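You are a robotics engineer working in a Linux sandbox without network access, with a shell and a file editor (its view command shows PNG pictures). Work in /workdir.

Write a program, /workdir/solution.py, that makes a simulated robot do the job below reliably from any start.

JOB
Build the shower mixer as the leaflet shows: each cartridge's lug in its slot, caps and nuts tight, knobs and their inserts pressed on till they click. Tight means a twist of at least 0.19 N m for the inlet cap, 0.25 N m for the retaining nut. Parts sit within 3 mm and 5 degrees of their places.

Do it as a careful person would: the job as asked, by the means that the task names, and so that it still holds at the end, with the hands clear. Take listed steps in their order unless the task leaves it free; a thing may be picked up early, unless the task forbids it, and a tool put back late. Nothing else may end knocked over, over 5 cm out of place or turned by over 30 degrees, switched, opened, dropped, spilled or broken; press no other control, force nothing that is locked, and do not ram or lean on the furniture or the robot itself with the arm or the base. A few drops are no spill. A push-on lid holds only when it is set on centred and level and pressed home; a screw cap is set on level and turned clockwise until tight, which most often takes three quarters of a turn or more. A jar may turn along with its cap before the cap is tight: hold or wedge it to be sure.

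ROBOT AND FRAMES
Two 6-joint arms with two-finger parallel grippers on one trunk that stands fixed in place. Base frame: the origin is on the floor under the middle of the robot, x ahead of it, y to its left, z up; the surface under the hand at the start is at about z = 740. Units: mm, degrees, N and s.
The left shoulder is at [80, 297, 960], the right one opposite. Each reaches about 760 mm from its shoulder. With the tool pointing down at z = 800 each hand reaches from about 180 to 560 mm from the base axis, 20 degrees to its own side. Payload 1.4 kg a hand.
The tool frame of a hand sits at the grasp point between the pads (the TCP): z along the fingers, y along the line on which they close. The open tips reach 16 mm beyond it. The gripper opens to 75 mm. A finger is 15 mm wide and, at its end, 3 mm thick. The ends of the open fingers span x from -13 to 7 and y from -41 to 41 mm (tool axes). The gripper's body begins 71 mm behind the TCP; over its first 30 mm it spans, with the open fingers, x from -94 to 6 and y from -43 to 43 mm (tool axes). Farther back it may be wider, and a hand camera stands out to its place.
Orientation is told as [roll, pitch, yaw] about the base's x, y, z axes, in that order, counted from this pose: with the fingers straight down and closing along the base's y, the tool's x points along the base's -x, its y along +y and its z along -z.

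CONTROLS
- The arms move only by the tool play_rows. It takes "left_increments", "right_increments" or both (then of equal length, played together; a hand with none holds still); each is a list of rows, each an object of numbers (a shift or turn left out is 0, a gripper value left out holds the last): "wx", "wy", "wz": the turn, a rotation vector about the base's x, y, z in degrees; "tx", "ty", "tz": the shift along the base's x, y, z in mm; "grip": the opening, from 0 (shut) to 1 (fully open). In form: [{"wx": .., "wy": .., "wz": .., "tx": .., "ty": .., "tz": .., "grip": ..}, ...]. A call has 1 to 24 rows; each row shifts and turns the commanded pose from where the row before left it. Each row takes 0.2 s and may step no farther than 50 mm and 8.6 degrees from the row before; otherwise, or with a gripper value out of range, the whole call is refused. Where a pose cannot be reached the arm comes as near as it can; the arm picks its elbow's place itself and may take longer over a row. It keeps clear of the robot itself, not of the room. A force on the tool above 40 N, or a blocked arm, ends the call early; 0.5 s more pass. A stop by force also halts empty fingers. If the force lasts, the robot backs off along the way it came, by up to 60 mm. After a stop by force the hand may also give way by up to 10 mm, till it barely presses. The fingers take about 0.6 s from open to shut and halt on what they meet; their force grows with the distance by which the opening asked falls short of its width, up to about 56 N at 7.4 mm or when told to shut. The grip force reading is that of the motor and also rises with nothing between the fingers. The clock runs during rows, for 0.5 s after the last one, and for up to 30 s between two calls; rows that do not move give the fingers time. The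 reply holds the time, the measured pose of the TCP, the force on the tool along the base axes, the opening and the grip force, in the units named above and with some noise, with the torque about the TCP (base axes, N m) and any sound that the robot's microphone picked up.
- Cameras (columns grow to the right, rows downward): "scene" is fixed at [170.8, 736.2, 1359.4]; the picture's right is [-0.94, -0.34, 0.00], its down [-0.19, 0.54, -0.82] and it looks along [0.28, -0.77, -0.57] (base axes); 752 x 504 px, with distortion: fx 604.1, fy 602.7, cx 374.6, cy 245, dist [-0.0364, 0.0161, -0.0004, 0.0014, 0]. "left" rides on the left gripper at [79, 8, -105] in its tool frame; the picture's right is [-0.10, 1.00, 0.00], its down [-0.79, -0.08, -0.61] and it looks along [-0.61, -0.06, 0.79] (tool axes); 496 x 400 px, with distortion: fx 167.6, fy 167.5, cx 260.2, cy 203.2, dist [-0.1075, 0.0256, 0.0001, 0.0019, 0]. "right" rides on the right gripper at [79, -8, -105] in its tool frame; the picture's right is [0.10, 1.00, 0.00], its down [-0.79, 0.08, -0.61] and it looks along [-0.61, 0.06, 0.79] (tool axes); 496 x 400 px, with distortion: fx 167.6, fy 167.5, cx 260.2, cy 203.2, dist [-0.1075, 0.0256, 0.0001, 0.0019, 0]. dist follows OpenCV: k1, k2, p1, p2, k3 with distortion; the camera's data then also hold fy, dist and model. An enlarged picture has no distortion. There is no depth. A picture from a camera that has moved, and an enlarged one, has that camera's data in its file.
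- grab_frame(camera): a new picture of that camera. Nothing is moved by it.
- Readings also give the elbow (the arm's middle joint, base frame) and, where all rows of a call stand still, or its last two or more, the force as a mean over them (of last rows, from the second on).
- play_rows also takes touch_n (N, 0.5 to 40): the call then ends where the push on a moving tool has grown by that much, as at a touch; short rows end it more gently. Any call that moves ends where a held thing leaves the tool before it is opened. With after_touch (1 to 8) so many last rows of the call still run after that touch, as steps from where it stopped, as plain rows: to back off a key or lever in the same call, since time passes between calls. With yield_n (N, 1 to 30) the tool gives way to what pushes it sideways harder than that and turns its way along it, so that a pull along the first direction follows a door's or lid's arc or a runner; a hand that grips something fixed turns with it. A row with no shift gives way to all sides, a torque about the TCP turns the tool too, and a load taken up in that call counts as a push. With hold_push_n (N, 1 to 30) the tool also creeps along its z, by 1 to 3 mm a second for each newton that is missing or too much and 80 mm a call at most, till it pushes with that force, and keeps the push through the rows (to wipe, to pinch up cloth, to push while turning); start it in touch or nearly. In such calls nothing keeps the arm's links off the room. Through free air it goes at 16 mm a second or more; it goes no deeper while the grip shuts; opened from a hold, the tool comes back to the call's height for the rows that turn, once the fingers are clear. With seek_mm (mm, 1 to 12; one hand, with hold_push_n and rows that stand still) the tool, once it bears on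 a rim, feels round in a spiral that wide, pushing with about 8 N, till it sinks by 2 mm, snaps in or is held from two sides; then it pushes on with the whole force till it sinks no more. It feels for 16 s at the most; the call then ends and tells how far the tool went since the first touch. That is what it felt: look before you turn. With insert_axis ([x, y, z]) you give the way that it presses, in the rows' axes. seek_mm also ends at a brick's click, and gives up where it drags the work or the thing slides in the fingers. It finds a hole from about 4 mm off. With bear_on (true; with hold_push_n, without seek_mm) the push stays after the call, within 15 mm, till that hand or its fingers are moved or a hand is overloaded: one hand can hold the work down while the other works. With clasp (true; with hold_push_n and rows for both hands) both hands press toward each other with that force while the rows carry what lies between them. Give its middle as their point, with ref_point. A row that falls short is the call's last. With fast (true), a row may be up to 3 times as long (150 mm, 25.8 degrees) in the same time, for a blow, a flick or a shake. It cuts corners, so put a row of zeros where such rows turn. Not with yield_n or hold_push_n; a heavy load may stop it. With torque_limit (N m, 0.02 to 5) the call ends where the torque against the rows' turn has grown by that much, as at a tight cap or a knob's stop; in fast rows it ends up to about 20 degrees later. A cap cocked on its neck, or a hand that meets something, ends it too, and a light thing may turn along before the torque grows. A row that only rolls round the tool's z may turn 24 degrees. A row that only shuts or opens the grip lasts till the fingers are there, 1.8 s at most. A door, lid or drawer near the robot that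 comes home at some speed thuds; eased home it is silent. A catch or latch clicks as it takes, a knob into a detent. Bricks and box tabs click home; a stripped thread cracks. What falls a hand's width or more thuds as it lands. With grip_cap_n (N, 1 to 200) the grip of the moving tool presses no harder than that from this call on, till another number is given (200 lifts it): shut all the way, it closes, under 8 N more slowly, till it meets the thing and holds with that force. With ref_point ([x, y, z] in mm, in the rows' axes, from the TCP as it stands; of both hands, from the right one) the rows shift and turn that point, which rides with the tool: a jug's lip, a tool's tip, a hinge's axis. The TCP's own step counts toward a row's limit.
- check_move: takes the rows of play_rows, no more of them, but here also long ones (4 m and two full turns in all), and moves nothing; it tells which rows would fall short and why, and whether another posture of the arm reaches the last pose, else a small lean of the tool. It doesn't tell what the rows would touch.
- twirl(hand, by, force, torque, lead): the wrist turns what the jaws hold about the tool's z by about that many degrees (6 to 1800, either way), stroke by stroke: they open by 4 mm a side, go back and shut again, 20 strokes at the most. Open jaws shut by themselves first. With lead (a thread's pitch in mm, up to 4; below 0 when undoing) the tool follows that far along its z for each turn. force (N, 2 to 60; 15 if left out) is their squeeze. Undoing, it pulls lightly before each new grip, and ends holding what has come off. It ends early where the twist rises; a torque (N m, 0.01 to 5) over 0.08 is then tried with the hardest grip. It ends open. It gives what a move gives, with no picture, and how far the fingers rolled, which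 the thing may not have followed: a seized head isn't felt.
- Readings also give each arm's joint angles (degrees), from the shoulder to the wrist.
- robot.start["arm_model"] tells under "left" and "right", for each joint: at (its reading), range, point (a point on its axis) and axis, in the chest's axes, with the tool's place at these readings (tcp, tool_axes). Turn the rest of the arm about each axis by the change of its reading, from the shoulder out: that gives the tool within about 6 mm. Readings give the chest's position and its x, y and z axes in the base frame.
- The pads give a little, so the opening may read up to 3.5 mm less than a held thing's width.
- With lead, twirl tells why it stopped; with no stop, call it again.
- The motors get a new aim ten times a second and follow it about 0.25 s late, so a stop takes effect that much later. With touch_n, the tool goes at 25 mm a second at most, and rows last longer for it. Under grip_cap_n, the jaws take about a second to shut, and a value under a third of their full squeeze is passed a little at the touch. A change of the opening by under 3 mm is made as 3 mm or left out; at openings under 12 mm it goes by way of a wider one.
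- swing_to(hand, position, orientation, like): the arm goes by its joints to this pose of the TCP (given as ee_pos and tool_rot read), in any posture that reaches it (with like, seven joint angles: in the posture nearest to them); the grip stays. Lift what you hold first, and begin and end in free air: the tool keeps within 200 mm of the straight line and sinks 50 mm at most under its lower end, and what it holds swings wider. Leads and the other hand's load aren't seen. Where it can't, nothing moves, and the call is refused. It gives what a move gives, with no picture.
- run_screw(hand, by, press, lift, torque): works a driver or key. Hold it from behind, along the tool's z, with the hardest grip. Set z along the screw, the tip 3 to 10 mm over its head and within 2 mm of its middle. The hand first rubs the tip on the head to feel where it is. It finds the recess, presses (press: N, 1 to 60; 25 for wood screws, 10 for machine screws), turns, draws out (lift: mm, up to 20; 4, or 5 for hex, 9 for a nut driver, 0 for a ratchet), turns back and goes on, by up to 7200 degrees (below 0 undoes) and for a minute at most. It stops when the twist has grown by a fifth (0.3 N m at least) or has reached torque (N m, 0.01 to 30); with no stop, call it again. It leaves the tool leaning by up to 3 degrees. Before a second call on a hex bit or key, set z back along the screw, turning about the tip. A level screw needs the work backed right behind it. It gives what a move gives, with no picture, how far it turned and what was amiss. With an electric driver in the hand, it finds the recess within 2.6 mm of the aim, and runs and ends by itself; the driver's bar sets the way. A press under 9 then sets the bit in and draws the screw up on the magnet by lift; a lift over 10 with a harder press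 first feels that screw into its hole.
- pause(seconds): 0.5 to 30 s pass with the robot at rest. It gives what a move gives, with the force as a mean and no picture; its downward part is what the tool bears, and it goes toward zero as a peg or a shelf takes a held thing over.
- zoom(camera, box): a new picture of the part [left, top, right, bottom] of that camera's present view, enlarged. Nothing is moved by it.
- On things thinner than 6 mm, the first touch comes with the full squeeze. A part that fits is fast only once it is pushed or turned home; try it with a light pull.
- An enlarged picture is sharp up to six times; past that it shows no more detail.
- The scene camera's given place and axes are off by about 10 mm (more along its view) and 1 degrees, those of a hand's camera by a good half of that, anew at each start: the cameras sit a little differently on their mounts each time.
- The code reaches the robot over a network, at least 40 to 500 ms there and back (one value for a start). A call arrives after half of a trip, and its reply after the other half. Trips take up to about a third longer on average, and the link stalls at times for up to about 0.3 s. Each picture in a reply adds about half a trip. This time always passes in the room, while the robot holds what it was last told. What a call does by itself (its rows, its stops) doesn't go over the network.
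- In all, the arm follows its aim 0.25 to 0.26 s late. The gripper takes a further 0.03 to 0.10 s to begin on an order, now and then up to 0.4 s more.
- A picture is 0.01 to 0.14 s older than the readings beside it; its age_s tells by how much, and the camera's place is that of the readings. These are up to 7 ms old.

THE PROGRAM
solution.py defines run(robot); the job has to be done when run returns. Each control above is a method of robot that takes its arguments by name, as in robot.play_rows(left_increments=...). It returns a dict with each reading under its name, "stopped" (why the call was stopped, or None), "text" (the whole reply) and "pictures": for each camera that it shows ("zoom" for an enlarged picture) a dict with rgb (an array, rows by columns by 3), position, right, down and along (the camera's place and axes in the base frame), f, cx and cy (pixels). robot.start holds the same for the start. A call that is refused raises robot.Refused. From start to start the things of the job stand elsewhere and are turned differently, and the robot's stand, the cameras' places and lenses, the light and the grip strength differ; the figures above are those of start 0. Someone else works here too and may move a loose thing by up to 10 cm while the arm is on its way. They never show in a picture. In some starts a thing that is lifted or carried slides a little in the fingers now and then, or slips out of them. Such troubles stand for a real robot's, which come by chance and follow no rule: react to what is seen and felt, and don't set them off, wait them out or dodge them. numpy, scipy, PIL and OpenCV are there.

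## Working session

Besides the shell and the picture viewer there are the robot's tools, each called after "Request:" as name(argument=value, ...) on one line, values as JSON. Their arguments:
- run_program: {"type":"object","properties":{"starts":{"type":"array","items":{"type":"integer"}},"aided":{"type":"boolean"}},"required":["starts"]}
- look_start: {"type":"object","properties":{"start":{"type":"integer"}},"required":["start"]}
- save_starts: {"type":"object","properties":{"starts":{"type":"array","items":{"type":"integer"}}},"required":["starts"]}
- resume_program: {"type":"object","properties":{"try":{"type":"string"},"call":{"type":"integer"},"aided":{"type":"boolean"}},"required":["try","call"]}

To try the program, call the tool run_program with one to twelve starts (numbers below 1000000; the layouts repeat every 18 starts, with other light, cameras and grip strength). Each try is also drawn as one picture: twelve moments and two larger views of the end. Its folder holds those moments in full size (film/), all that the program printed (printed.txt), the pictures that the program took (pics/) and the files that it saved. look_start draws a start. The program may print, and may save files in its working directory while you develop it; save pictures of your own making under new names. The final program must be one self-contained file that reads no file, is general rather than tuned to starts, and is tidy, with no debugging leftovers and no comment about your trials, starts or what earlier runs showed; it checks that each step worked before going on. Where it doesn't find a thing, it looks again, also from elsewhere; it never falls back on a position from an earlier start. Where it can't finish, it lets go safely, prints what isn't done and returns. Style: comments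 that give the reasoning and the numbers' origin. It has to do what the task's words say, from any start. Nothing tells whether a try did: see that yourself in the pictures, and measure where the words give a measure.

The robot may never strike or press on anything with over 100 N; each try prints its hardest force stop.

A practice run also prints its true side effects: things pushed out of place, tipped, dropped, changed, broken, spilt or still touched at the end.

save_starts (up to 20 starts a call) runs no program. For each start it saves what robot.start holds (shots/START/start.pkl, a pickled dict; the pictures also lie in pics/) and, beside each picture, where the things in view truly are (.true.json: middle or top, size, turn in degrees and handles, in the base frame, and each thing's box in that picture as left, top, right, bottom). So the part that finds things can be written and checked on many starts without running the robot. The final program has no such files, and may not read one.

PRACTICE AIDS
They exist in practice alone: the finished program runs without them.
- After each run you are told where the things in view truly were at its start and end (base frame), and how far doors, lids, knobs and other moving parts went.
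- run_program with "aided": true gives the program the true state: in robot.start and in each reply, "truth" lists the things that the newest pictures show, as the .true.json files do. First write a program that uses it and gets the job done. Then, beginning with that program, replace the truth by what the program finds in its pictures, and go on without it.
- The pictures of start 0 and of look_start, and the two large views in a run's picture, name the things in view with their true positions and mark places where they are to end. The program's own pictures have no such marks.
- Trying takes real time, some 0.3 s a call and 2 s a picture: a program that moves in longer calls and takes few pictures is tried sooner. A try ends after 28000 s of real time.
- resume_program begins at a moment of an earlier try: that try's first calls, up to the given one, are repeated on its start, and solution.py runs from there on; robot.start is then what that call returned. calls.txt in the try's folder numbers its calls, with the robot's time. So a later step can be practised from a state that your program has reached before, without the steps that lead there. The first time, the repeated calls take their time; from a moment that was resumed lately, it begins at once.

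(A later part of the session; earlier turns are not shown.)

Request:
run_program(starts=[6,7,8,9,10,11,12,13,14,15,16,17], aided=true)

```text
start 6: the program ran to its end; ended at 2211 s after 1287 calls; force stops 0; side effects: none; picture: runs/055_start6/film.png
truly, at the start (base frame, mm): check valve middle [419.0, -130.0, 748.0], turned 81.0 degrees; inlet filter middle [287.0, -150.0, 747.0], turned 173.0 degrees; check valve middle [261.0, 92.0, 748.0], turned 108.0 degrees; inlet filter middle [539.0, 319.0, 747.0], turned -154.0 degrees; thermostatic cartridge middle [453.0, 311.0, 780.0], turned 60.0 degrees; trim sleeve middle [321.0, 190.0, 761.0], turned -178.0 degrees; diverter cartridge middle [584.0, 211.0, 774.0], turned 4.0 degrees; trim sleeve middle [343.0, -182.0, 761.0], turned 97.0 degrees; temperature stop ring middle [310.0, 118.0, 745.0], turned -141.0 degrees; face plate middle [400.0, 90.0, 744.0], turned -90.0 degrees; inlet cap middle [325.0, 40.0, 750.0], turned 8.0 degrees; inlet cap middle [445.0, -184.0, 750.0], turned 4.0 degrees; retaining nut middle [367.0, 375.0, 746.0], turned 116.0 degrees; temperature knob middle [473.0, 375.0, 756.0], turned -109.0 degrees; knob insert middle [346.0, 308.0, 748.0], turned -3.0 degrees; retaining nut middle [320.0, -55.0, 746.0], turned 27.0 degrees
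truly, at the end (base frame, mm): check valve middle [519.0, -4.0, 774.0], turned 86.0 degrees; inlet filter middle [287.0, -150.0, 747.0], turned 173.0 degrees; check valve middle [520.0, 184.0, 774.0], turned 150.0 degrees; inlet filter middle [519.0, -4.0, 788.0], turned 169.0 degrees; thermostatic cartridge middle [518.0, 127.0, 806.0], turned -88.0 degrees; trim sleeve middle [520.0, 127.0, 809.0], turned -168.0 degrees; diverter cartridge middle [577.0, 26.0, 761.0], turned 26.0 degrees; trim sleeve middle [520.0, 53.0, 809.0], turned 128.0 degrees; temperature stop ring middle [520.0, 127.0, 816.0], turned -120.0 degrees; face plate middle [520.0, 90.0, 818.0], turned -90.0 degrees; inlet cap middle [520.0, 184.0, 799.0], turned 39.0 degrees; inlet cap middle [520.0, -4.0, 799.0], turned 22.0 degrees; retaining nut middle [520.0, 127.0, 804.0], turned 83.0 degrees; temperature knob middle [520.0, 127.0, 847.0], turned -141.0 degrees; knob insert middle [520.0, 127.0, 864.0], turned -9.0 degrees; retaining nut middle [520.0, 53.0, 804.0], turned 55.0 degrees

start 7: the program ran to its end; ended at 2156 s after 1141 calls; force stops 0; side effects: none; picture: runs/055_start7/film.png
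truly, at the start (base frame, mm): check valve middle [307.0, 104.0, 748.0], turned 169.0 degrees; inlet filter middle [267.0, -23.0, 747.0], turned -123.0 degrees; check valve middle [491.0, 198.0, 748.0], turned 50.0 degrees; inlet filter middle [589.0, -147.0, 747.0], turned 56.0 degrees; thermostatic cartridge middle [388.0, 207.0, 780.0], turned -49.0 degrees; trim sleeve middle [317.0, 200.0, 761.0], turned -169.0 degrees; diverter cartridge middle [423.0, -130.0, 774.0], turned -119.0 degrees; trim sleeve middle [360.0, -318.0, 761.0], turned -3.0 degrees; temperature stop ring middle [470.0, 142.0, 745.0], turned 33.0 degrees; face plate middle [392.0, 40.0, 744.0], turned -92.0 degrees; inlet cap middle [541.0, -189.0, 750.0], turned 109.0 degrees; inlet cap middle [354.0, -124.0, 750.0], turned 120.0 degrees; retaining nut middle [661.0, 276.0, 746.0], turned 89.0 degrees; temperature knob middle [573.0, 227.0, 756.0], turned 154.0 degrees; knob insert middle [454.0, 249.0, 748.0], turned -106.0 degrees; retaining nut middle [406.0, -195.0, 746.0], turned 169.0 degrees
truly, at the end (base frame, mm): check valve middle [520.0, -104.0, 774.0], turned 133.0 degrees; inlet filter middle [520.0, 84.0, 788.0], turned -70.0 degrees; check valve middle [521.0, 84.0, 774.0], turned 46.0 degrees; inlet filter middle [520.0, -104.0, 788.0], turned 69.0 degrees; thermostatic cartridge middle [518.0, 27.0, 806.0], turned -88.0 degrees; trim sleeve middle [521.0, 26.0, 809.0], turned -174.0 degrees; diverter cartridge middle [518.0, -47.0, 812.0], turned -91.0 degrees; trim sleeve middle [521.0, -47.0, 809.0], turned 36.0 degrees; temperature stop ring middle [519.0, 28.0, 816.0], turned 43.0 degrees; face plate middle [521.0, -10.0, 818.0], turned -90.0 degrees; inlet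 cap middle [520.0, -104.0, 799.0], turned 120.0 degrees; inlet cap middle [520.0, 84.0, 799.0], turned 158.0 degrees; retaining nut middle [520.0, 27.0, 804.0], turned 57.0 degrees; temperature knob middle [520.0, 27.0, 847.0], turned 130.0 degrees; knob insert middle [520.0, 27.0, 864.0], turned -131.0 degrees; retaining nut middle [520.0, -47.0, 804.0], turned 179.0 degrees

start 8: the simulator could not run this start; take another

start 9: the program ran to its end; ended at 2232 s after 1258 calls; force stops 0; side effects: none; picture: runs/055_start9/film.png
truly, at the start (base frame, mm): check valve middle [285.0, 78.0, 748.0], turned 111.0 degrees; inlet filter middle [295.0, -85.0, 747.0], turned -57.0 degrees; check valve middle [307.0, -230.0, 748.0], turned 61.0 degrees; inlet filter middle [459.0, 32.0, 747.0], turned 93.0 degrees; thermostatic cartridge middle [364.0, 227.0, 780.0], turned 118.0 degrees; trim sleeve middle [629.0, 261.0, 761.0], turned -26.0 degrees; diverter cartridge middle [592.0, -52.0, 774.0], turned 140.0 degrees; trim sleeve middle [447.0, -300.0, 761.0], turned -39.0 degrees; temperature stop ring middle [554.0, 165.0, 745.0], turned -124.0 degrees; face plate middle [400.0, -10.0, 744.0], turned -90.0 degrees; inlet cap middle [321.0, -28.0, 750.0], turned 155.0 degrees; inlet cap middle [336.0, 165.0, 750.0], turned 125.0 degrees; retaining nut middle [453.0, 204.0, 746.0], turned -18.0 degrees; temperature knob middle [465.0, 276.0, 756.0], turned -172.0 degrees; knob insert middle [305.0, 237.0, 748.0], turned 60.0 degrees; retaining nut middle [404.0, -201.0, 746.0], turned 166.0 degrees
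truly, at the end (base frame, mm): check valve middle [520.0, 83.0, 774.0], turned 142.0 degrees; inlet filter middle [520.0, -104.0, 789.0], turned -83.0 degrees; check valve middle [520.0, -103.0, 774.0], turned 52.0 degrees; thermostatic cartridge middle [518.0, 27.0, 806.0], turned -88.0 degrees; trim sleeve middle [520.0, 28.0, 809.0], turned -53.0 degrees; trim sleeve middle [521.0, -46.0, 809.0], turned -5.0 degrees; temperature stop ring middle [520.0, 27.0, 816.0], turned -138.0 degrees; face plate middle [521.0, -8.0, 818.0], turned -90.0 degrees; inlet cap middle [520.0, -104.0, 799.0], turned 133.0 degrees; inlet cap middle [520.0, 84.0, 799.0], turned 128.0 degrees; retaining nut middle [520.0, 27.0, 804.0], turned -36.0 degrees; temperature knob middle [520.0, 27.0, 847.0], turned 161.0 degrees; knob insert middle [520.0, 27.0, 864.0], turned 27.0 degrees; retaining nut middle [520.0, -47.0, 804.0], turned 180.0 degrees; flow knob middle [520.0, -47.0, 844.0], turned 74.0 degrees; knob insert middle [520.0, -47.0, 858.0], turned -22.0 degrees

start 10: the program did not end by itself; ended at 75 s after 53 calls; force stops 0; side effects: none; picture: runs/055_start10/film.png
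truly, at the start (base frame, mm): check valve middle [603.0, 71.0, 748.0], turned -84.0 degrees; inlet filter middle [458.0, -248.0, 747.0], turned 79.0 degrees; check valve middle [384.0, 110.0, 748.0], turned -155.0 degrees; inlet filter middle [426.0, 129.0, 747.0], turned -130.0 degrees; thermostatic cartridge middle [527.0, 89.0, 780.0], turned 82.0 degrees; trim sleeve middle [596.0, 133.0, 761.0], turned -68.0 degrees; diverter cartridge middle [555.0, -313.0, 774.0], turned 147.0 degrees; trim sleeve middle [463.0, -390.0, 761.0], turned 78.0 degrees; temperature stop ring middle [350.0, -77.0, 745.0], turned -91.0 degrees; face plate middle [452.0, -85.0, 744.0], turned -93.0 degrees; inlet cap middle [343.0, -169.0, 750.0], turned 14.0 degrees; inlet cap middle [383.0, -413.0, 750.0], turned 116.0 degrees; retaining nut middle [374.0, 55.0, 746.0], turned 10.0 degrees; temperature knob middle [371.0, 175.0, 756.0], turned 55.0 degrees; knob insert middle [515.0, 167.0, 748.0], turned -65.0 degrees; retaining nut middle [606.0, -450.0, 746.0], turned 148.0 degrees
truly, at the end (base frame, mm): check valve middle [603.0, 71.0, 748.0], turned -84.0 degrees; inlet filter middle [458.0, -248.0, 747.0], turned 79.0 degrees; check valve middle [384.0, 110.0, 748.0], turned -155.0 degrees; inlet filter middle [426.0, 129.0, 747.0], turned -130.0 degrees; thermostatic cartridge middle [527.0, 89.0, 780.0], turned 82.0 degrees; trim sleeve middle [596.0, 133.0, 761.0], turned -68.0 degrees; diverter cartridge middle [555.0, -313.0, 774.0], turned 147.0 degrees; trim sleeve middle [463.0, -390.0, 761.0], turned 78.0 degrees; temperature stop ring middle [350.0, -77.0, 745.0], turned -91.0 degrees; face plate middle [452.0, -85.0, 744.0], turned -93.0 degrees; inlet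 cap middle [343.0, -169.0, 750.0], turned 14.0 degrees; inlet cap middle [383.0, -413.0, 750.0], turned 116.0 degrees; retaining nut middle [374.0, 55.0, 746.0], turned 10.0 degrees; temperature knob middle [371.0, 175.0, 756.0], turned 55.0 degrees; knob insert middle [515.0, 167.0, 748.0], turned -65.0 degrees; retaining nut middle [606.0, -450.0, 746.0], turned 148.0 degrees

start 11: the program ran to its end; ended at 2553 s after 1396 calls; force stops 0; side effects: none; picture: runs/055_start11/film.png
truly, at the start (base frame, mm): check valve middle [352.0, -131.0, 748.0], turned -144.0 degrees; inlet filter middle [325.0, 230.0, 747.0], turned -57.0 degrees; check valve middle [539.0, 242.0, 748.0], turned 154.0 degrees; inlet filter middle [368.0, -227.0, 747.0], turned -9.0 degrees; thermostatic cartridge middle [429.0, 295.0, 780.0], turned -151.0 degrees; trim sleeve middle [500.0, 316.0, 761.0], turned 103.0 degrees; diverter cartridge middle [607.0, -182.0, 774.0], turned 57.0 degrees; trim sleeve middle [511.0, -150.0, 761.0], turned 89.0 degrees; temperature stop ring middle [284.0, 232.0, 745.0], turned 15.0 degrees; face plate middle [400.0, 28.0, 744.0], turned -90.0 degrees; inlet cap middle [504.0, -209.0, 750.0], turned 99.0 degrees; inlet cap middle [422.0, -216.0, 750.0], turned 123.0 degrees; retaining nut middle [484.0, 223.0, 746.0], turned -103.0 degrees; temperature knob middle [399.0, 207.0, 756.0], turned 75.0 degrees; knob insert middle [352.0, 286.0, 748.0], turned 69.0 degrees; retaining nut middle [320.0, 110.0, 746.0], turned -148.0 degrees
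truly, at the end (base frame, mm): check valve middle [520.0, -54.0, 774.0], turned -143.0 degrees; inlet filter middle [325.0, 230.0, 747.0], turned -57.0 degrees; check valve middle [520.0, 134.0, 774.0], turned 136.0 degrees; inlet filter middle [368.0, -227.0, 747.0], turned -9.0 degrees; thermostatic cartridge middle [518.0, 77.0, 806.0], turned -90.0 degrees; trim sleeve middle [521.0, 77.0, 809.0], turned 74.0 degrees; diverter cartridge middle [444.0, 44.0, 753.0], turned -149.0 degrees; trim sleeve middle [520.0, 3.0, 809.0], turned 104.0 degrees; temperature stop ring middle [519.0, 78.0, 816.0], turned -13.0 degrees; face plate middle [521.0, 39.0, 818.0], turned -90.0 degrees; inlet cap middle [520.0, -54.0, 799.0], turned 124.0 degrees; inlet cap middle [520.0, 134.0, 799.0], turned 159.0 degrees; retaining nut middle [520.0, 77.0, 804.0], turned -119.0 degrees; temperature knob middle [520.0, 77.0, 847.0], turned 65.0 degrees; knob insert middle [352.0, 286.0, 748.0], turned 69.0 degrees; retaining nut middle [520.0, 3.0, 804.0], turned 156.0 degrees

start 12: the program did not end by itself; ended at 103 s after 56 calls; force stops 0; side effects: none; picture: runs/055_start12/film.png
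truly, at the start (base frame, mm): check valve middle [463.0, -14.0, 748.0], turned 18.0 degrees; inlet filter middle [518.0, -445.0, 747.0], turned 167.0 degrees; check valve middle [379.0, -33.0, 748.0], turned -57.0 degrees; inlet filter middle [457.0, -331.0, 747.0], turned -37.0 degrees; thermostatic cartridge middle [370.0, -132.0, 780.0], turned -162.0 degrees; trim sleeve middle [582.0, 68.0, 761.0], turned -73.0 degrees; diverter cartridge middle [670.0, -420.0, 774.0], turned 111.0 degrees; trim sleeve middle [310.0, -439.0, 761.0], turned 123.0 degrees; temperature stop ring middle [701.0, 124.0, 745.0], turned -76.0 degrees; face plate middle [450.0, -160.0, 744.0], turned -90.0 degrees; inlet cap middle [371.0, -324.0, 750.0], turned -147.0 degrees; inlet cap middle [310.0, -31.0, 750.0], turned 101.0 degrees; retaining nut middle [501.0, 136.0, 746.0], turned -79.0 degrees; temperature knob middle [449.0, 56.0, 756.0], turned -49.0 degrees; knob insert middle [510.0, -76.0, 748.0], turned 12.0 degrees; retaining nut middle [512.0, -364.0, 746.0], turned -13.0 degrees
truly, at the end (base frame, mm): check valve middle [463.0, -14.0, 748.0], turned 18.0 degrees; inlet filter middle [518.0, -445.0, 747.0], turned 167.0 degrees; check valve middle [379.0, -33.0, 748.0], turned -57.0 degrees; inlet filter middle [457.0, -331.0, 747.0], turned -37.0 degrees; thermostatic cartridge middle [370.0, -132.0, 780.0], turned -162.0 degrees; trim sleeve middle [582.0, 68.0, 761.0], turned -73.0 degrees; diverter cartridge middle [670.0, -420.0, 774.0], turned 111.0 degrees; trim sleeve middle [310.0, -439.0, 761.0], turned 123.0 degrees; temperature stop ring middle [701.0, 124.0, 745.0], turned -76.0 degrees; face plate middle [450.0, -160.0, 744.0], turned -90.0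 degrees; inlet cap middle [371.0, -324.0, 750.0], turned -147.0 degrees; inlet cap middle [310.0, -31.0, 750.0], turned 101.0 degrees; retaining nut middle [501.0, 136.0, 746.0], turned -79.0 degrees; temperature knob middle [449.0, 56.0, 756.0], turned -49.0 degrees; knob insert middle [510.0, -76.0, 748.0], turned 12.0 degrees; retaining nut middle [512.0, -364.0, 746.0], turned -13.0 degrees

start 13: the program ran to its end; ended at 3737 s after 1876 calls; force stops 4, the hardest at 74 N; side effects: shower sleeve1 on the floor; picture: runs/055_start13/film.png
truly, at the start (base frame, mm): check valve middle [332.0, -16.0, 748.0], turned 89.0 degrees; inlet filter middle [567.0, 209.0, 747.0], turned -12.0 degrees; check valve middle [471.0, -86.0, 748.0], turned -136.0 degrees; inlet filter middle [394.0, -156.0, 747.0], turned -35.0 degrees; thermostatic cartridge middle [451.0, 326.0, 780.0], turned 75.0 degrees; trim sleeve middle [625.0, 258.0, 761.0], turned 179.0 degrees; diverter cartridge middle [351.0, -213.0, 774.0], turned 59.0 degrees; trim sleeve middle [595.0, -151.0, 761.0], turned -153.0 degrees; temperature stop ring middle [428.0, 259.0, 745.0], turned 95.0 degrees; face plate middle [443.0, 89.0, 744.0], turned -95.0 degrees; inlet cap middle [343.0, 112.0, 750.0], turned -46.0 degrees; inlet cap middle [360.0, -59.0, 750.0], turned -162.0 degrees; retaining nut middle [359.0, 242.0, 746.0], turned 111.0 degrees; temperature knob middle [701.0, 313.0, 756.0], turned -47.0 degrees; knob insert middle [548.0, 296.0, 748.0], turned 120.0 degrees; retaining nut middle [637.0, -2.0, 746.0], turned 65.0 degrees
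truly, at the end (base frame, mm): check valve middle [570.0, 134.0, 774.0], turned 120.0 degrees; inlet filter middle [570.0, 134.0, 788.0], turned -18.0 degrees; check valve middle [570.0, -54.0, 774.0], turned -138.0 degrees; inlet filter middle [570.0, -54.0, 788.0], turned -24.0 degrees; thermostatic cartridge middle [568.0, 77.0, 806.0], turned -91.0 degrees; trim sleeve middle [569.0, 77.0, 809.0], turned 150.0 degrees; diverter cartridge middle [387.0, -49.0, 752.0], turned -114.0 degrees; trim sleeve middle [611.0, 2362.0, 25.0], turned -30.0 degrees; temperature stop ring middle [569.0, 77.0, 816.0], turned 80.0 degrees; face plate middle [595.0, -26.0, 788.0], turned -121.0 degrees; inlet cap middle [570.0, 134.0, 799.0], turned -32.0 degrees; inlet cap middle [570.0, -54.0, 799.0], turned 180.0 degrees; retaining nut middle [367.0, -125.0, 746.0], turned 70.0 degrees; temperature knob middle [570.0, 77.0, 847.0], turned -72.0 degrees; knob insert middle [570.0, 77.0, 864.0], turned 107.0 degrees; flow knob middle [368.0, 133.0, 761.0], turned 118.0 degrees

start 14: the program did not end by itself; ended at 563 s after 346 calls; force stops 0; side effects: none; picture: runs/055_start14/film.png
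truly, at the start (base frame, mm): check valve middle [312.0, 80.0, 748.0], turned -77.0 degrees; inlet filter middle [422.0, -354.0, 747.0], turned -109.0 degrees; check valve middle [324.0, -40.0, 748.0], turned -64.0 degrees; inlet filter middle [319.0, 18.0, 747.0], turned 93.0 degrees; thermostatic cartridge middle [297.0, 222.0, 780.0], turned -127.0 degrees; trim sleeve middle [496.0, 127.0, 761.0], turned -134.0 degrees; diverter cartridge middle [419.0, -299.0, 774.0], turned 151.0 degrees; trim sleeve middle [530.0, -255.0, 761.0], turned -96.0 degrees; temperature stop ring middle [658.0, 214.0, 745.0], turned 74.0 degrees; face plate middle [402.0, -58.0, 744.0], turned -93.0 degrees; inlet cap middle [323.0, -131.0, 750.0], turned -33.0 degrees; inlet cap middle [296.0, -211.0, 750.0], turned 100.0 degrees; retaining nut middle [395.0, 173.0, 746.0], turned 159.0 degrees; temperature knob middle [469.0, 210.0, 756.0], turned -63.0 degrees; knob insert middle [316.0, 170.0, 748.0], turned 167.0 degrees; retaining nut middle [564.0, -338.0, 746.0], turned 148.0 degrees
truly, at the end (base frame, mm): check valve middle [372.0, 90.0, 747.0], turned 122.0 degrees; inlet filter middle [520.0, -153.0, 773.0], turned -71.0 degrees; check valve middle [520.0, 34.0, 774.0], turned -43.0 degrees; inlet filter middle [521.0, 34.0, 788.0], turned 112.0 degrees; thermostatic cartridge middle [297.0, 222.0, 780.0], turned -127.0 degrees; trim sleeve middle [496.0, 127.0, 761.0], turned -134.0 degrees; diverter cartridge middle [419.0, -299.0, 774.0], turned 151.0 degrees; trim sleeve middle [530.0, -255.0, 761.0], turned -96.0 degrees; temperature stop ring middle [658.0, 214.0, 745.0], turned 74.0 degrees; face plate middle [402.0, -58.0, 744.0], turned -93.0 degrees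; inlet cap middle [323.0, -131.0, 750.0], turned -33.0 degrees; inlet cap middle [296.0, -211.0, 750.0], turned 100.0 degrees; retaining nut middle [395.0, 173.0, 746.0], turned 159.0 degrees; temperature knob middle [469.0, 210.0, 756.0], turned -63.0 degrees; knob insert middle [316.0, 170.0, 748.0], turned 167.0 degrees; retaining nut middle [564.0, -338.0, 746.0], turned 148.0 degrees

start 15: the program ran to its end; ended at 2328 s after 1279 calls; force stops 0; side effects: none; picture: runs/055_start15/film.png
truly, at the start (base frame, mm): check valve middle [489.0, 306.0, 748.0], turned -24.0 degrees; inlet filter middle [335.0, 277.0, 747.0], turned 165.0 degrees; check valve middle [296.0, -86.0, 748.0], turned 166.0 degrees; inlet filter middle [374.0, 357.0, 747.0], turned 119.0 degrees; thermostatic cartridge middle [432.0, 267.0, 780.0], turned 172.0 degrees; trim sleeve middle [327.0, 221.0, 761.0], turned -108.0 degrees; diverter cartridge middle [548.0, -114.0, 774.0], turned -116.0 degrees; trim sleeve middle [498.0, -196.0, 761.0], turned -41.0 degrees; temperature stop ring middle [596.0, 140.0, 745.0], turned 92.0 degrees; face plate middle [411.0, 33.0, 744.0], turned 97.0 degrees; inlet cap middle [418.0, 210.0, 750.0], turned 153.0 degrees; inlet cap middle [306.0, -8.0, 750.0], turned 67.0 degrees; retaining nut middle [558.0, 275.0, 746.0], turned 110.0 degrees; temperature knob middle [594.0, 356.0, 756.0], turned 67.0 degrees; knob insert middle [464.0, 382.0, 748.0], turned -20.0 degrees; retaining nut middle [304.0, -146.0, 746.0], turned -119.0 degrees
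truly, at the end (base frame, mm): check valve middle [520.0, 184.0, 774.0], turned -41.0 degrees; inlet filter middle [520.0, -4.0, 788.0], turned 131.0 degrees; check valve middle [520.0, -4.0, 774.0], turned -171.0 degrees; inlet filter middle [520.0, 185.0, 788.0], turned 82.0 degrees; thermostatic cartridge middle [518.0, 127.0, 806.0], turned -91.0 degrees; trim sleeve middle [521.0, 127.0, 809.0], turned -104.0 degrees; diverter cartridge middle [578.0, 8.0, 761.0], turned 102.0 degrees; trim sleeve middle [520.0, 53.0, 809.0], turned -17.0 degrees; temperature stop ring middle [519.0, 127.0, 816.0], turned 90.0 degrees; face plate middle [521.0, 89.0, 818.0], turned 90.0 degrees; inlet cap middle [520.0, 184.0, 799.0], turned 156.0 degrees; inlet cap middle [520.0, -4.0, 799.0], turned 86.0 degrees; retaining nut middle [520.0, 127.0, 804.0], turned 92.0 degrees; temperature knob middle [520.0, 127.0, 847.0], turned 41.0 degrees; knob insert middle [520.0, 127.0, 864.0], turned -53.0 degrees; retaining nut middle [520.0, 53.0, 804.0], turned -85.0 degrees

start 16: the program ran to its end; ended at 2407 s after 1351 calls; force stops 1, the hardest at 40 N; side effects: none; picture: runs/055_start16/film.png
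truly, at the start (base frame, mm): check valve middle [393.0, 182.0, 748.0], turned 8.0 degrees; inlet filter middle [344.0, 166.0, 747.0], turned -113.0 degrees; check valve middle [395.0, 289.0, 748.0], turned 101.0 degrees; inlet filter middle [333.0, -318.0, 747.0], turned -33.0 degrees; thermostatic cartridge middle [296.0, 220.0, 780.0], turned -81.0 degrees; trim sleeve middle [576.0, 182.0, 761.0], turned -72.0 degrees; diverter cartridge middle [584.0, 3.0, 774.0], turned -146.0 degrees; trim sleeve middle [388.0, -156.0, 761.0], turned -86.0 degrees; temperature stop ring middle [437.0, 183.0, 745.0], turned 91.0 degrees; face plate middle [384.0, 7.0, 744.0], turned 87.0 degrees; inlet cap middle [369.0, 228.0, 750.0], turned -104.0 degrees; inlet cap middle [307.0, -33.0, 750.0], turned 54.0 degrees; retaining nut middle [294.0, 58.0, 746.0], turned -108.0 degrees; temperature knob middle [456.0, 243.0, 756.0], turned -94.0 degrees; knob insert middle [556.0, 243.0, 748.0], turned 20.0 degrees; retaining nut middle [315.0, -151.0, 746.0], turned -70.0 degrees
truly, at the end (base frame, mm): check valve middle [520.0, -104.0, 774.0], turned -19.0 degrees; inlet filter middle [520.0, 83.0, 788.0], turned -111.0 degrees; check valve middle [520.0, 84.0, 774.0], turned 78.0 degrees; inlet filter middle [520.0, -104.0, 789.0], turned 5.0 degrees; thermostatic cartridge middle [518.0, 28.0, 806.0], turned -91.0 degrees; trim sleeve middle [521.0, 27.0, 809.0], turned -91.0 degrees; trim sleeve middle [521.0, -47.0, 809.0], turned -85.0 degrees; temperature stop ring middle [520.0, 28.0, 816.0], turned 75.0 degrees; face plate middle [522.0, -10.0, 818.0], turned 89.0 degrees; inlet cap middle [520.0, 84.0, 799.0], turned -117.0 degrees; inlet cap middle [520.0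, -104.0, 799.0], turned 28.0 degrees; retaining nut middle [520.0, 27.0, 804.0], turned -90.0 degrees; temperature knob middle [520.0, 28.0, 847.0], turned -119.0 degrees; knob insert middle [520.0, 28.0, 864.0], turned -7.0 degrees; retaining nut middle [520.0, -47.0, 804.0], turned -79.0 degrees; flow knob middle [520.0, -47.0, 844.0], turned 103.0 degrees

start 17: the program ran to its end; ended at 2449 s after 1337 calls; force stops 0; side effects: none; picture: runs/055_start17/film.png
truly, at the start (base frame, mm): check valve middle [474.0, 164.0, 748.0], turned -84.0 degrees; inlet filter middle [314.0, 127.0, 747.0], turned 173.0 degrees; check valve middle [417.0, 227.0, 748.0], turned -139.0 degrees; inlet filter middle [408.0, -297.0, 747.0], turned -84.0 degrees; thermostatic cartridge middle [366.0, 223.0, 780.0], turned 69.0 degrees; trim sleeve middle [515.0, 231.0, 761.0], turned 0.0 degrees; diverter cartridge middle [598.0, -46.0, 774.0], turned 169.0 degrees; trim sleeve middle [461.0, -255.0, 761.0], turned -98.0 degrees; temperature stop ring middle [417.0, 161.0, 745.0], turned -69.0 degrees; face plate middle [403.0, -11.0, 744.0], turned -83.0 degrees; inlet cap middle [324.0, -244.0, 750.0], turned 161.0 degrees; inlet cap middle [313.0, -25.0, 750.0], turned 107.0 degrees; retaining nut middle [642.0, 251.0, 746.0], turned -115.0 degrees; temperature knob middle [305.0, 176.0, 756.0], turned 90.0 degrees; knob insert middle [329.0, 84.0, 748.0], turned -4.0 degrees; retaining nut middle [626.0, -283.0, 746.0], turned -107.0 degrees
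truly, at the end (base frame, mm): check valve middle [520.0, -103.0, 774.0], turned -106.0 degrees; inlet filter middle [520.0, 84.0, 788.0], turned -137.0 degrees; check valve middle [520.0, 84.0, 774.0], turned -155.0 degrees; inlet filter middle [520.0, -104.0, 788.0], turned -52.0 degrees; thermostatic cartridge middle [518.0, 27.0, 806.0], turned -91.0 degrees; trim sleeve middle [521.0, 27.0, 809.0], turned -26.0 degrees; diverter cartridge middle [518.0, -48.0, 812.0], turned -89.0 degrees; trim sleeve middle [521.0, -47.0, 809.0], turned -73.0 degrees; temperature stop ring middle [520.0, 27.0, 816.0], turned -81.0 degrees; face plate middle [521.0, -9.0, 818.0], turned -90.0 degrees; inlet cap middle [520.0, -104.0, 799.0], turned 166.0 degrees; inlet cap middle [520.0, 84.0, 799.0], turned 134.0 degrees; retaining nut middle [520.0, 27.0, 804.0], turned -131.0 degrees; temperature knob middle [520.0, 27.0, 847.0], turned 103.0 degrees; knob insert middle [520.0, 27.0, 864.0], turned -8.0 degrees; retaining nut middle [520.0, -47.0, 804.0], turned -78.0 degrees
```

```bash
cd /workdir; free -g; nproc; for s in 10 12 14; do echo "--- $s"; ls runs/055_start$s | head -20 | tr '\n' ' '; echo; tail -c 600 runs/055_start$s/printed.txt; tail -3 runs/055_start$s/log.txt | cut -c1-200; tail -2 runs/055_start$s/calls.txt | cut -c1-200; done; df -h /workdir | tail -1; du -sh runs
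```

```text
               total        used        free      shared  buff/cache   available
Mem:               3           0           3           0           0           3
Swap:              0           0           0
2
--- 10
calls.txt ck0.pkl film film.png log.txt pics printed.txt solution.py stash.pkl trace.pkl 
found [('face plate', 0.63, [-118.0, 23.0]), ('diverter cartridge', 0.73, [-14.0, -206.0]), ('thermostatic cartridge', 0.72, [-44.0, 200.0]), ('trim sleeve', 0.7, [-108.0, -282.0]), ('trim sleeve', 0.
=== STEP 0 check valve call 50 time 65.8 cpu 69.67
PICK check valve [-187.75, 219.33, 0.0] right 35 56.77 33.32 0.98
52 73.8 s play_rows
53 74.4 s zoom
--- 12
calls.txt ck0.pkl film film.png log.txt pics printed.txt s001.jpg solution.py stash.pkl trace.pkl 
 fix right 0.6 747 [1.66, 2.33, 2.48, -0.11, 0.01, -0.48]
 see check valve 0.78 [1.94, 0.93, 1.38, 0.12, -0.08, -0.01]
    [s1]
55 98.8 s zoom
56 102.8 s play_rows
--- 14
calls.txt ck0.pkl ck1.pkl ck2.pkl ck3.pkl film film.png log.txt pics printed.txt s001.jpg s002.jpg s003.jpg s004.jpg s005.jpg s006.jpg s007.jpg s008.jpg s009.jpg s010.jpg 
 fix right 0.69 1122 [0.85, -0.32, 0.2, 0.05, 0.22, 0.14]
 fix right 0.69 1312 [1.87, -1.5, -0.35, 0.06, -0.07, 0.03]
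 fix right 0.69 789 [-1.72, 0.23, -0.17, 0.2, 0.98, 0.05]
345 562.3 s zoom
346 563.0 s zoom
/dev/vda        252G  6.5G   75G   8% /
5.0G	runs
```

```bash
cd /workdir && for s in 6 7 9 11 13 14 15 16 17; do echo "--- $s"; grep -n 'GIVE UP\|CRASH\|TROUBLE\|ALL DONE\|left the\|^END\|Hopeless\|MOVED\|POOR' runs/055_start$s/log.txt | cut -c1-130 | head -24; grep '^found' runs/055_start$s/log.txt | head -1 | sed 's/.*missing/missing/'; done
```

```text
--- 6
84:CRASH Traceback (most recent call last):
97:    raise Hopeless(f"no hand can get at the {part.kind.name}")
98:<run_path>.Hopeless: no hand can get at the inlet filter
100:GIVE UP inlet filter T 
309:TROUBLE the thermostatic cartridge is not between the fingers T [522, 126, 52.0]/35.0/1
382:TROUBLE the diverter cartridge is not between the fingers T [577, 26, -1.0]/26.0/76
413:CRASH Traceback (most recent call last):
426:    raise Hopeless(f"no {kind.name} was found")
427:<run_path>.Hopeless: no diverter cartridge was found
429:GIVE UP diverter cartridge T [577, 26, -1.0]/26.0/76
866:ALL DONE 1287 2210.9
missing []
--- 7
797:ALL DONE 1141 2155.4
missing []
--- 9
479:MOVED
831:ALL DONE 1258 2232.1
missing []
--- 11
78:MOVED
82:MOVED
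87:MOVED
91:MOVED
92:CRASH Traceback (most recent call last):
105:    raise Hopeless(f"no hand can get at the {part.kind.name}")
106:<run_path>.Hopeless: no hand can get at the inlet filter
108:GIVE UP inlet filter T 
110:CRASH Traceback (most recent call last):
123:    raise Hopeless(f"no hand can get at the {part.kind.name}")
124:<run_path>.Hopeless: no hand can get at the inlet filter
126:GIVE UP inlet filter T 
134:MOVED
350:TROUBLE the diverter cartridge is not between the fingers T [504, -6, 42.0]/128.0/105
381:CRASH Traceback (most recent call last):
394:    raise Hopeless(f"no {kind.name} was found")
395:<run_path>.Hopeless: no diverter cartridge was found
397:GIVE UP diverter cartridge T [505, -6, 42.0]/129.0/105
476:TROUBLE the left arm was stopped on its way T [520, 77, 57.0]/-119.0/0 [535, 0, 61.0]/-146.0/45
517:TROUBLE the right arm does not get where it is sent T [520, 77, 57.0]/-119.0/0 [524, 5, 53.0]/151.0/32
847:CRASH Traceback (most recent call last):
860:    raise Hopeless(f"no {kind.name} was found")
861:<run_path>.Hopeless: no flow knob was found
863:END Traceback (most recent call last):
missing []
--- 13
71:TROUBLE the right arm was stopped on its way T [570, 134, 26.0]/121.0/0 [570, -54, 26.0]/-139.0/0
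73:TROUBLE the right arm was stopped on its way T [570, 134, 26.0]/121.0/0 [570, -54, 26.0]/-139.0/0
75:TROUBLE the right arm was stopped on its way T [570, 134, 26.0]/121.0/0 [570, -54, 26.0]/-139.0/0
77:TROUBLE the right arm was stopped on its way T [570, 134, 26.0]/121.0/0 [570, -54, 26.0]/-139.0/0
79:TROUBLE the right arm was stopped on its way T [570, 134, 26.0]/121.0/0 [570, -54, 26.0]/-139.0/0
81:TROUBLE the right arm was stopped on its way T [570, 134, 26.0]/121.0/0 [570, -54, 26.0]/-139.0/0
82:GIVE UP check valve T [570, 134, 26.0]/121.0/0 [570, -54, 26.0]/-139.0/0
359:TROUBLE the diverter cartridge is not between the fingers T [552, -6, 54.0]/95.0/78
390:CRASH Traceback (most recent call last):
403:    raise Hopeless(f"no {kind.name} was found")
404:<run_path>.Hopeless: no diverter cartridge was found
406:GIVE UP diverter cartridge T [552, -6, 54.0]/95.0/78
411:MOVED
474:   TEXT 891 stopped in row 3 (left hand): the held thing left the tool; the commanded pose is now the measured one
475:  STOP left stopped in row 3 (left hand): the held thing left the tool; the commanded pose is now the measured one [-0.2, 0.0,
517:TROUBLE the left arm was stopped on its way T [577, -5, 67.0]/80.0/32 [570, 77, 57.0]/119.0/0
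553:TROUBLE the right arm does not get where it is sent T [573, 5, 69.0]/65.0/25 [570, 77, 57.0]/119.0/0
595:TROUBLE the right arm was stopped on its way T [576, 5, 66.0]/69.0/31 [570, 77, 57.0]/119.0/0
605:GIVE UP retaining nut T [570, 77, 57.0]/119.0/0
736:CRASH Traceback (most recent call last):
749:    raise Hopeless(f"no {kind.name} was found")
750:<run_path>.Hopeless: no trim sleeve was found
752:GIVE UP trim sleeve T [570, 77, 48.0]/159.0/0 [500, 33, -9.0]/0.0/90
892:TROUBLE the mixer was not seen where it should be T 
missing []
--- 14
24:   TEXT 66 heard: thud stopped in row 11 (left hand): the held thing left the tool; the commanded pose is now the measured one
25:  STOP left stopped in row 11 (left hand): the held thing left the tool; the commanded pose is now the measured one [-1.7, 0.4,
26:TROUBLE the left arm was stopped on its way T [374, 84, 0.0]/122.0/160
97:CRASH Traceback (most recent call last):
110:    raise Hopeless(f"no {kind.name} was found")
111:<run_path>.Hopeless: no check valve was found
113:GIVE UP check valve T [372, 90, 0.0]/122.0/180 [520, 34, 26.0]/-43.0/0
missing []
--- 15
367:TROUBLE the left arm does not get where it is sent T [519, 51, 42.0]/-98.0/5
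376:TROUBLE the left arm was stopped on its way T [519, 51, 43.0]/-97.0/5
393:TROUBLE the diverter cartridge is not between the fingers T [578, 8, -5.0]/102.0/76
394:GIVE UP diverter cartridge T [578, 8, -5.0]/102.0/76
830:ALL DONE 1279 2328.2
missing []
--- 16
337:TROUBLE the left arm was stopped on its way T [519, 26, 36.0]/-109.0/3
842:ALL DONE 1351 2406.8
missing []
--- 17
64:MOVED
230:TROUBLE the inlet cap has slipped out of the fingers T [327, -226, 0.0]/158.0/15 [520, 84, 49.0]/134.0/0
861:ALL DONE 1337 2448.6
missing []
```

```bash
cd /workdir && for s in 6 7 9 10 11 12 13 14 15 16 17; do echo -n "$s: "; for k in 0 1 4 8 12 17; do [ -f runs/055_start$s/ck$k.pkl ] && echo -n "ck$k $(date -r runs/055_start$s/ck$k.pkl +%H:%M) "; done; echo "log $(date -r runs/055_start$s/log.txt +%H:%M) film $(date -r runs/055_start$s/film.png +%H:%M) $(grep '=== STEP' runs/055_start$s/log.txt | tail -1)"; done; cat /sys/fs/cgroup/memory.max /sys/fs/cgroup/memory.events 2>/dev/null; dmesg 2>/dev/null | tail -5; cat runs/055_start10/printed.txt | head
```

```text
6: ck0 06:40 ck1 06:41 ck4 06:44 ck8 06:58 ck12 07:08 ck17 07:16 log 07:17 film 00:00 === STEP 17 blue knob insert call 1250 time 2143.3 cpu 161.0
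7: ck0 06:40 ck1 06:41 ck4 06:44 ck8 06:56 ck12 07:07 ck17 07:15 log 07:16 film 00:00 === STEP 17 blue knob insert call 1101 time 2084.8 cpu 149.71
9: ck0 06:40 ck1 06:41 ck4 06:44 ck8 06:58 ck12 07:09 ck17 07:16 log 07:17 film 00:00 === STEP 17 blue knob insert call 1204 time 2150.3 cpu 144.96
10: ck0 06:39 log 06:39 film 00:00 === STEP 0 check valve call 50 time 65.8 cpu 69.67
11: ck0 06:40 ck1 06:41 ck4 06:43 ck8 06:58 ck12 07:12 log 07:22 film 00:00 === STEP 15 flow knob call 1250 time 2294.8 cpu 156.31
12: ck0 06:39 log 06:40 film 00:00 === STEP 0 check valve call 49 time 62.4 cpu 72.22
13: ck0 06:40 ck1 06:41 ck4 06:45 ck8 07:01 ck12 07:18 ck17 07:33 log 07:42 film 00:00 === STEP 17 blue knob insert call 1604 time 3233.4 cpu 183.38
14: ck0 06:40 ck1 06:42 log 06:47 film 00:00 === STEP 3 inlet filter call 284 time 459.8 cpu 83.32
15: ck0 06:40 ck1 06:41 ck4 06:45 ck8 06:58 ck12 07:09 ck17 07:19 log 07:20 film 00:00 === STEP 17 blue knob insert call 1239 time 2254.8 cpu 151.63
16: ck0 06:40 ck1 06:41 ck4 06:47 ck8 07:00 ck12 07:11 ck17 07:18 log 07:20 film 00:00 === STEP 17 blue knob insert call 1293 time 2309.8 cpu 161.3
17: ck0 06:40 ck1 06:41 ck4 06:45 ck8 07:00 ck12 07:11 ck17 07:19 log 07:20 film 00:00 === STEP 17 blue knob insert call 1304 time 2383.6 cpu 158.67
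```

```bash
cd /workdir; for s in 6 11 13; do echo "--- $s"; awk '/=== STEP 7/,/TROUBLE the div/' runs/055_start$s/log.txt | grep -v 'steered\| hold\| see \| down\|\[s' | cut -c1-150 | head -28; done
```

```text
--- 6
=== STEP 7 diverter cartridge call 542 time 951.4 cpu 108.28
PICK diverter cartridge [-208.35, -75.41, 0.0] left 30 -58.5 -36.33 0.14
 fix left 0.67 815 [-1.17, -4.16, 0.37, -0.23, 0.07, -0.45]
 shut 9.0 60.6
 fix left 0.68 1525 [0.06, 1.67, 0.84, 0.08, 0.16, 0.33]
 fix left 0.68 1616 [-0.12, -0.27, 0.45, -0.19, 0.19, -0.15]
 hover [0.15, -0.62, 0.0] 6.78 0.41
 fix left 0.68 1616 [-0.16, -0.08, -0.05, -0.04, 0.16, -0.08]
 hover [-0.01, -0.63, 0.0] 6.7 0.34
 fix left 0.67 1620 [0.15, -0.14, -0.19, -0.01, 0.07, -0.04]
 hover [-0.03, -0.49, 0.0] 5.44 0.33
 swept [0.53, 0.16, 52.91] [-0.05, 0.99, -0.33, 0.19, -0.1, -0.02] T [520, 52, 54.0]/-15.0/1
 fix left 0.66 1762 [-0.22, 0.21, -0.57, -0.03, 0.14, -0.06]
 SET diverter cartridge 0 [1.56, -0.33, -7.87] beyond -4.86 [-0.1, -0.3, 0.1] 0.84 T [520, 52, 54.0]/-15.0/1
 WIG [0.62, -0.54, -9.96] beyond -7.05 [-1.0, 0.2, 1.8] 0.82 T [520, 52, 53.0]/-15.0/1
 push 16 [-0.24, -0.29, 44.5] [-0.6, 0.9, -5.9] False 9.0 T [519, 52, 44.0]/-15.0/1
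 fix left 0.68 1571 [-0.78, -1.19, -0.08, 0.03, 0.4, -0.08]
 inspect 0.72 [-0.04, -0.59, 6.41] 0.95 T [519, 52, 44.0]/-15.0/1
TURN left 30 13.61 -86.39
 fix left 0.65 1561 [-1.11, -0.5, -0.04, -0.02, 0.16, -0.17]
 fix left 0.65 1507 [-0.31, 0.58, -0.03, 0.01, -0.01, -0.02]
 lug -110.58 0.38 [-0.74, -36.92, 45.15] 44.78 T [519, 52, 45.0]/-15.0/1
TROUBLE the diverter cartridge is not between the fingers T [577, 26, -1.0]/26.0/76
--- 11
=== STEP 7 diverter cartridge call 486 time 946.4 cpu 104.63
PICK diverter cartridge [88.34, -223.94, -0.0] right 30 12.39 34.55 0.22
 fix right 0.63 1021 [-1.09, 0.53, -1.58, -0.5, 0.53, -0.15]
 shut 9.0 57.5
 fix right 0.64 1666 [-1.1, 0.14, 0.87, 0.02, 0.32, -0.12]
 fix right 0.61 1676 [0.78, -1.72, 0.02, -0.08, 0.17, -0.35]
 hover [1.54, 2.18, 0.0] 9.8 1.77
 fix right 0.62 1669 [0.02, -0.44, -0.07, -0.04, 0.19, -0.07]
 hover [0.06, -0.3, 0.0] 8.19 0.99
 fix right 0.61 1679 [-0.19, 0.39, 0.25, 0.04, 0.14, 0.01]
 hover [0.43, -0.76, 0.0] 5.89 0.7
 fix right 0.61 1679 [0.42, -0.44, 0.13, -0.03, 0.09, -0.11]
 hover [1.66, 0.52, 0.0] 7.59 1.02
 swept [1.37, 0.21, 54.29] [-0.07, 0.84, 0.6, -0.8, 0.1, -0.02] T [523, 3, 54.0]/80.0/2
 fix right 0.63 1694 [-0.43, -0.07, -0.47, -0.11, 0.1, -0.09]
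 SET diverter cartridge 0 [1.47, -0.25, -7.5] beyond -4.74 [0.2, 0.0, -0.5] 1.25 T [523, 3, 54.0]/80.0/2
 WIG [1.24, 0.1, -8.5] beyond -5.65 [-1.5, 0.2, 0.1] 1.45 T [523, 3, 52.0]/80.0/2
 push 16 [0.23, 1.47, 47.04] [2.2, -0.3, -1.4] False 9.0 T [522, 2, 45.0]/80.0/1
 fix right 0.64 1703 [-0.64, 0.04, 0.13, -0.12, 0.43, -0.03]
 inspect 0.68 [0.36, -0.14, 6.94] 0.64 T [522, 2, 45.0]/80.0/1
TURN right 30 84.52 -15.48
 fix right 0.63 1661 [-1.48, 0.54, 0.57, -0.21, 0.0, -0.06]
 fix right 0.63 1567 [-0.16, -0.19, -0.59, -0.2, 0.11, -0.14]
 lug 22.46 0.0 [-0.02, -37.62, 45.62] 45.4 T [522, 2, 45.0]/80.0/1
TROUBLE the diverter cartridge is not between the fingers T [504, -6, 42.0]/128.0/105
--- 13
=== STEP 7 diverter cartridge call 572 time 1249.2 cpu 99.07
PICK diverter cartridge [-218.68, -250.53, 0.0] right 35 26.94 34.91 0.5
 shut 8.8 54.1
 fix right 0.66 1672 [-0.99, 1.54, 1.27, 0.11, 0.26, 0.03]
 fix right 0.65 1667 [-0.13, -0.5, 1.02, -0.21, -0.04, -0.17]
 hover [-0.09, 0.85, 0.0] 6.43 0.35
 swept [1.89, 0.8, 60.36] [-0.09, 1.55, 0.5, -0.76, 0.04, 0.07] T [572, 3, 60.0]/68.0/2
 fix right 0.65 1689 [-0.74, 0.49, -0.76, -0.18, 0.07, -0.1]
 SET diverter cartridge 0 [1.92, 0.37, -0.89] beyond 0.54 [-1.3, -0.7, 3.1] 0.52 T [572, 3, 60.0]/68.0/2
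 WIG [2.18, 0.48, -0.9] beyond 0.71 [-1.3, -1.0, 2.2] 0.64 T [572, 3, 60.0]/68.0/2
 push 16 [1.0, 0.47, 46.59] [-0.9, 0.3, -0.3] False 8.8 T [571, 2, 45.0]/68.0/1
 fix right 0.66 1712 [-0.17, 1.24, 0.52, 0.12, 0.42, 0.09]
 inspect 0.69 [-0.24, -0.27, 7.59] 0.29 T [571, 2, 45.0]/68.0/1
TURN right 40 84.91 -15.09
 fix right 0.64 1662 [-0.7, 1.6, 2.35, 0.06, -0.26, -0.2]
 fix right 0.64 1628 [0.07, -0.64, -0.36, -0.04, -0.12, -0.22]
 lug 20.0 0.0 [0.28, -37.72, 45.79] 45.42 T [571, 2, 45.0]/68.0/1
TROUBLE the diverter cartridge is not between the fingers T [552, -6, 54.0]/95.0/78
```

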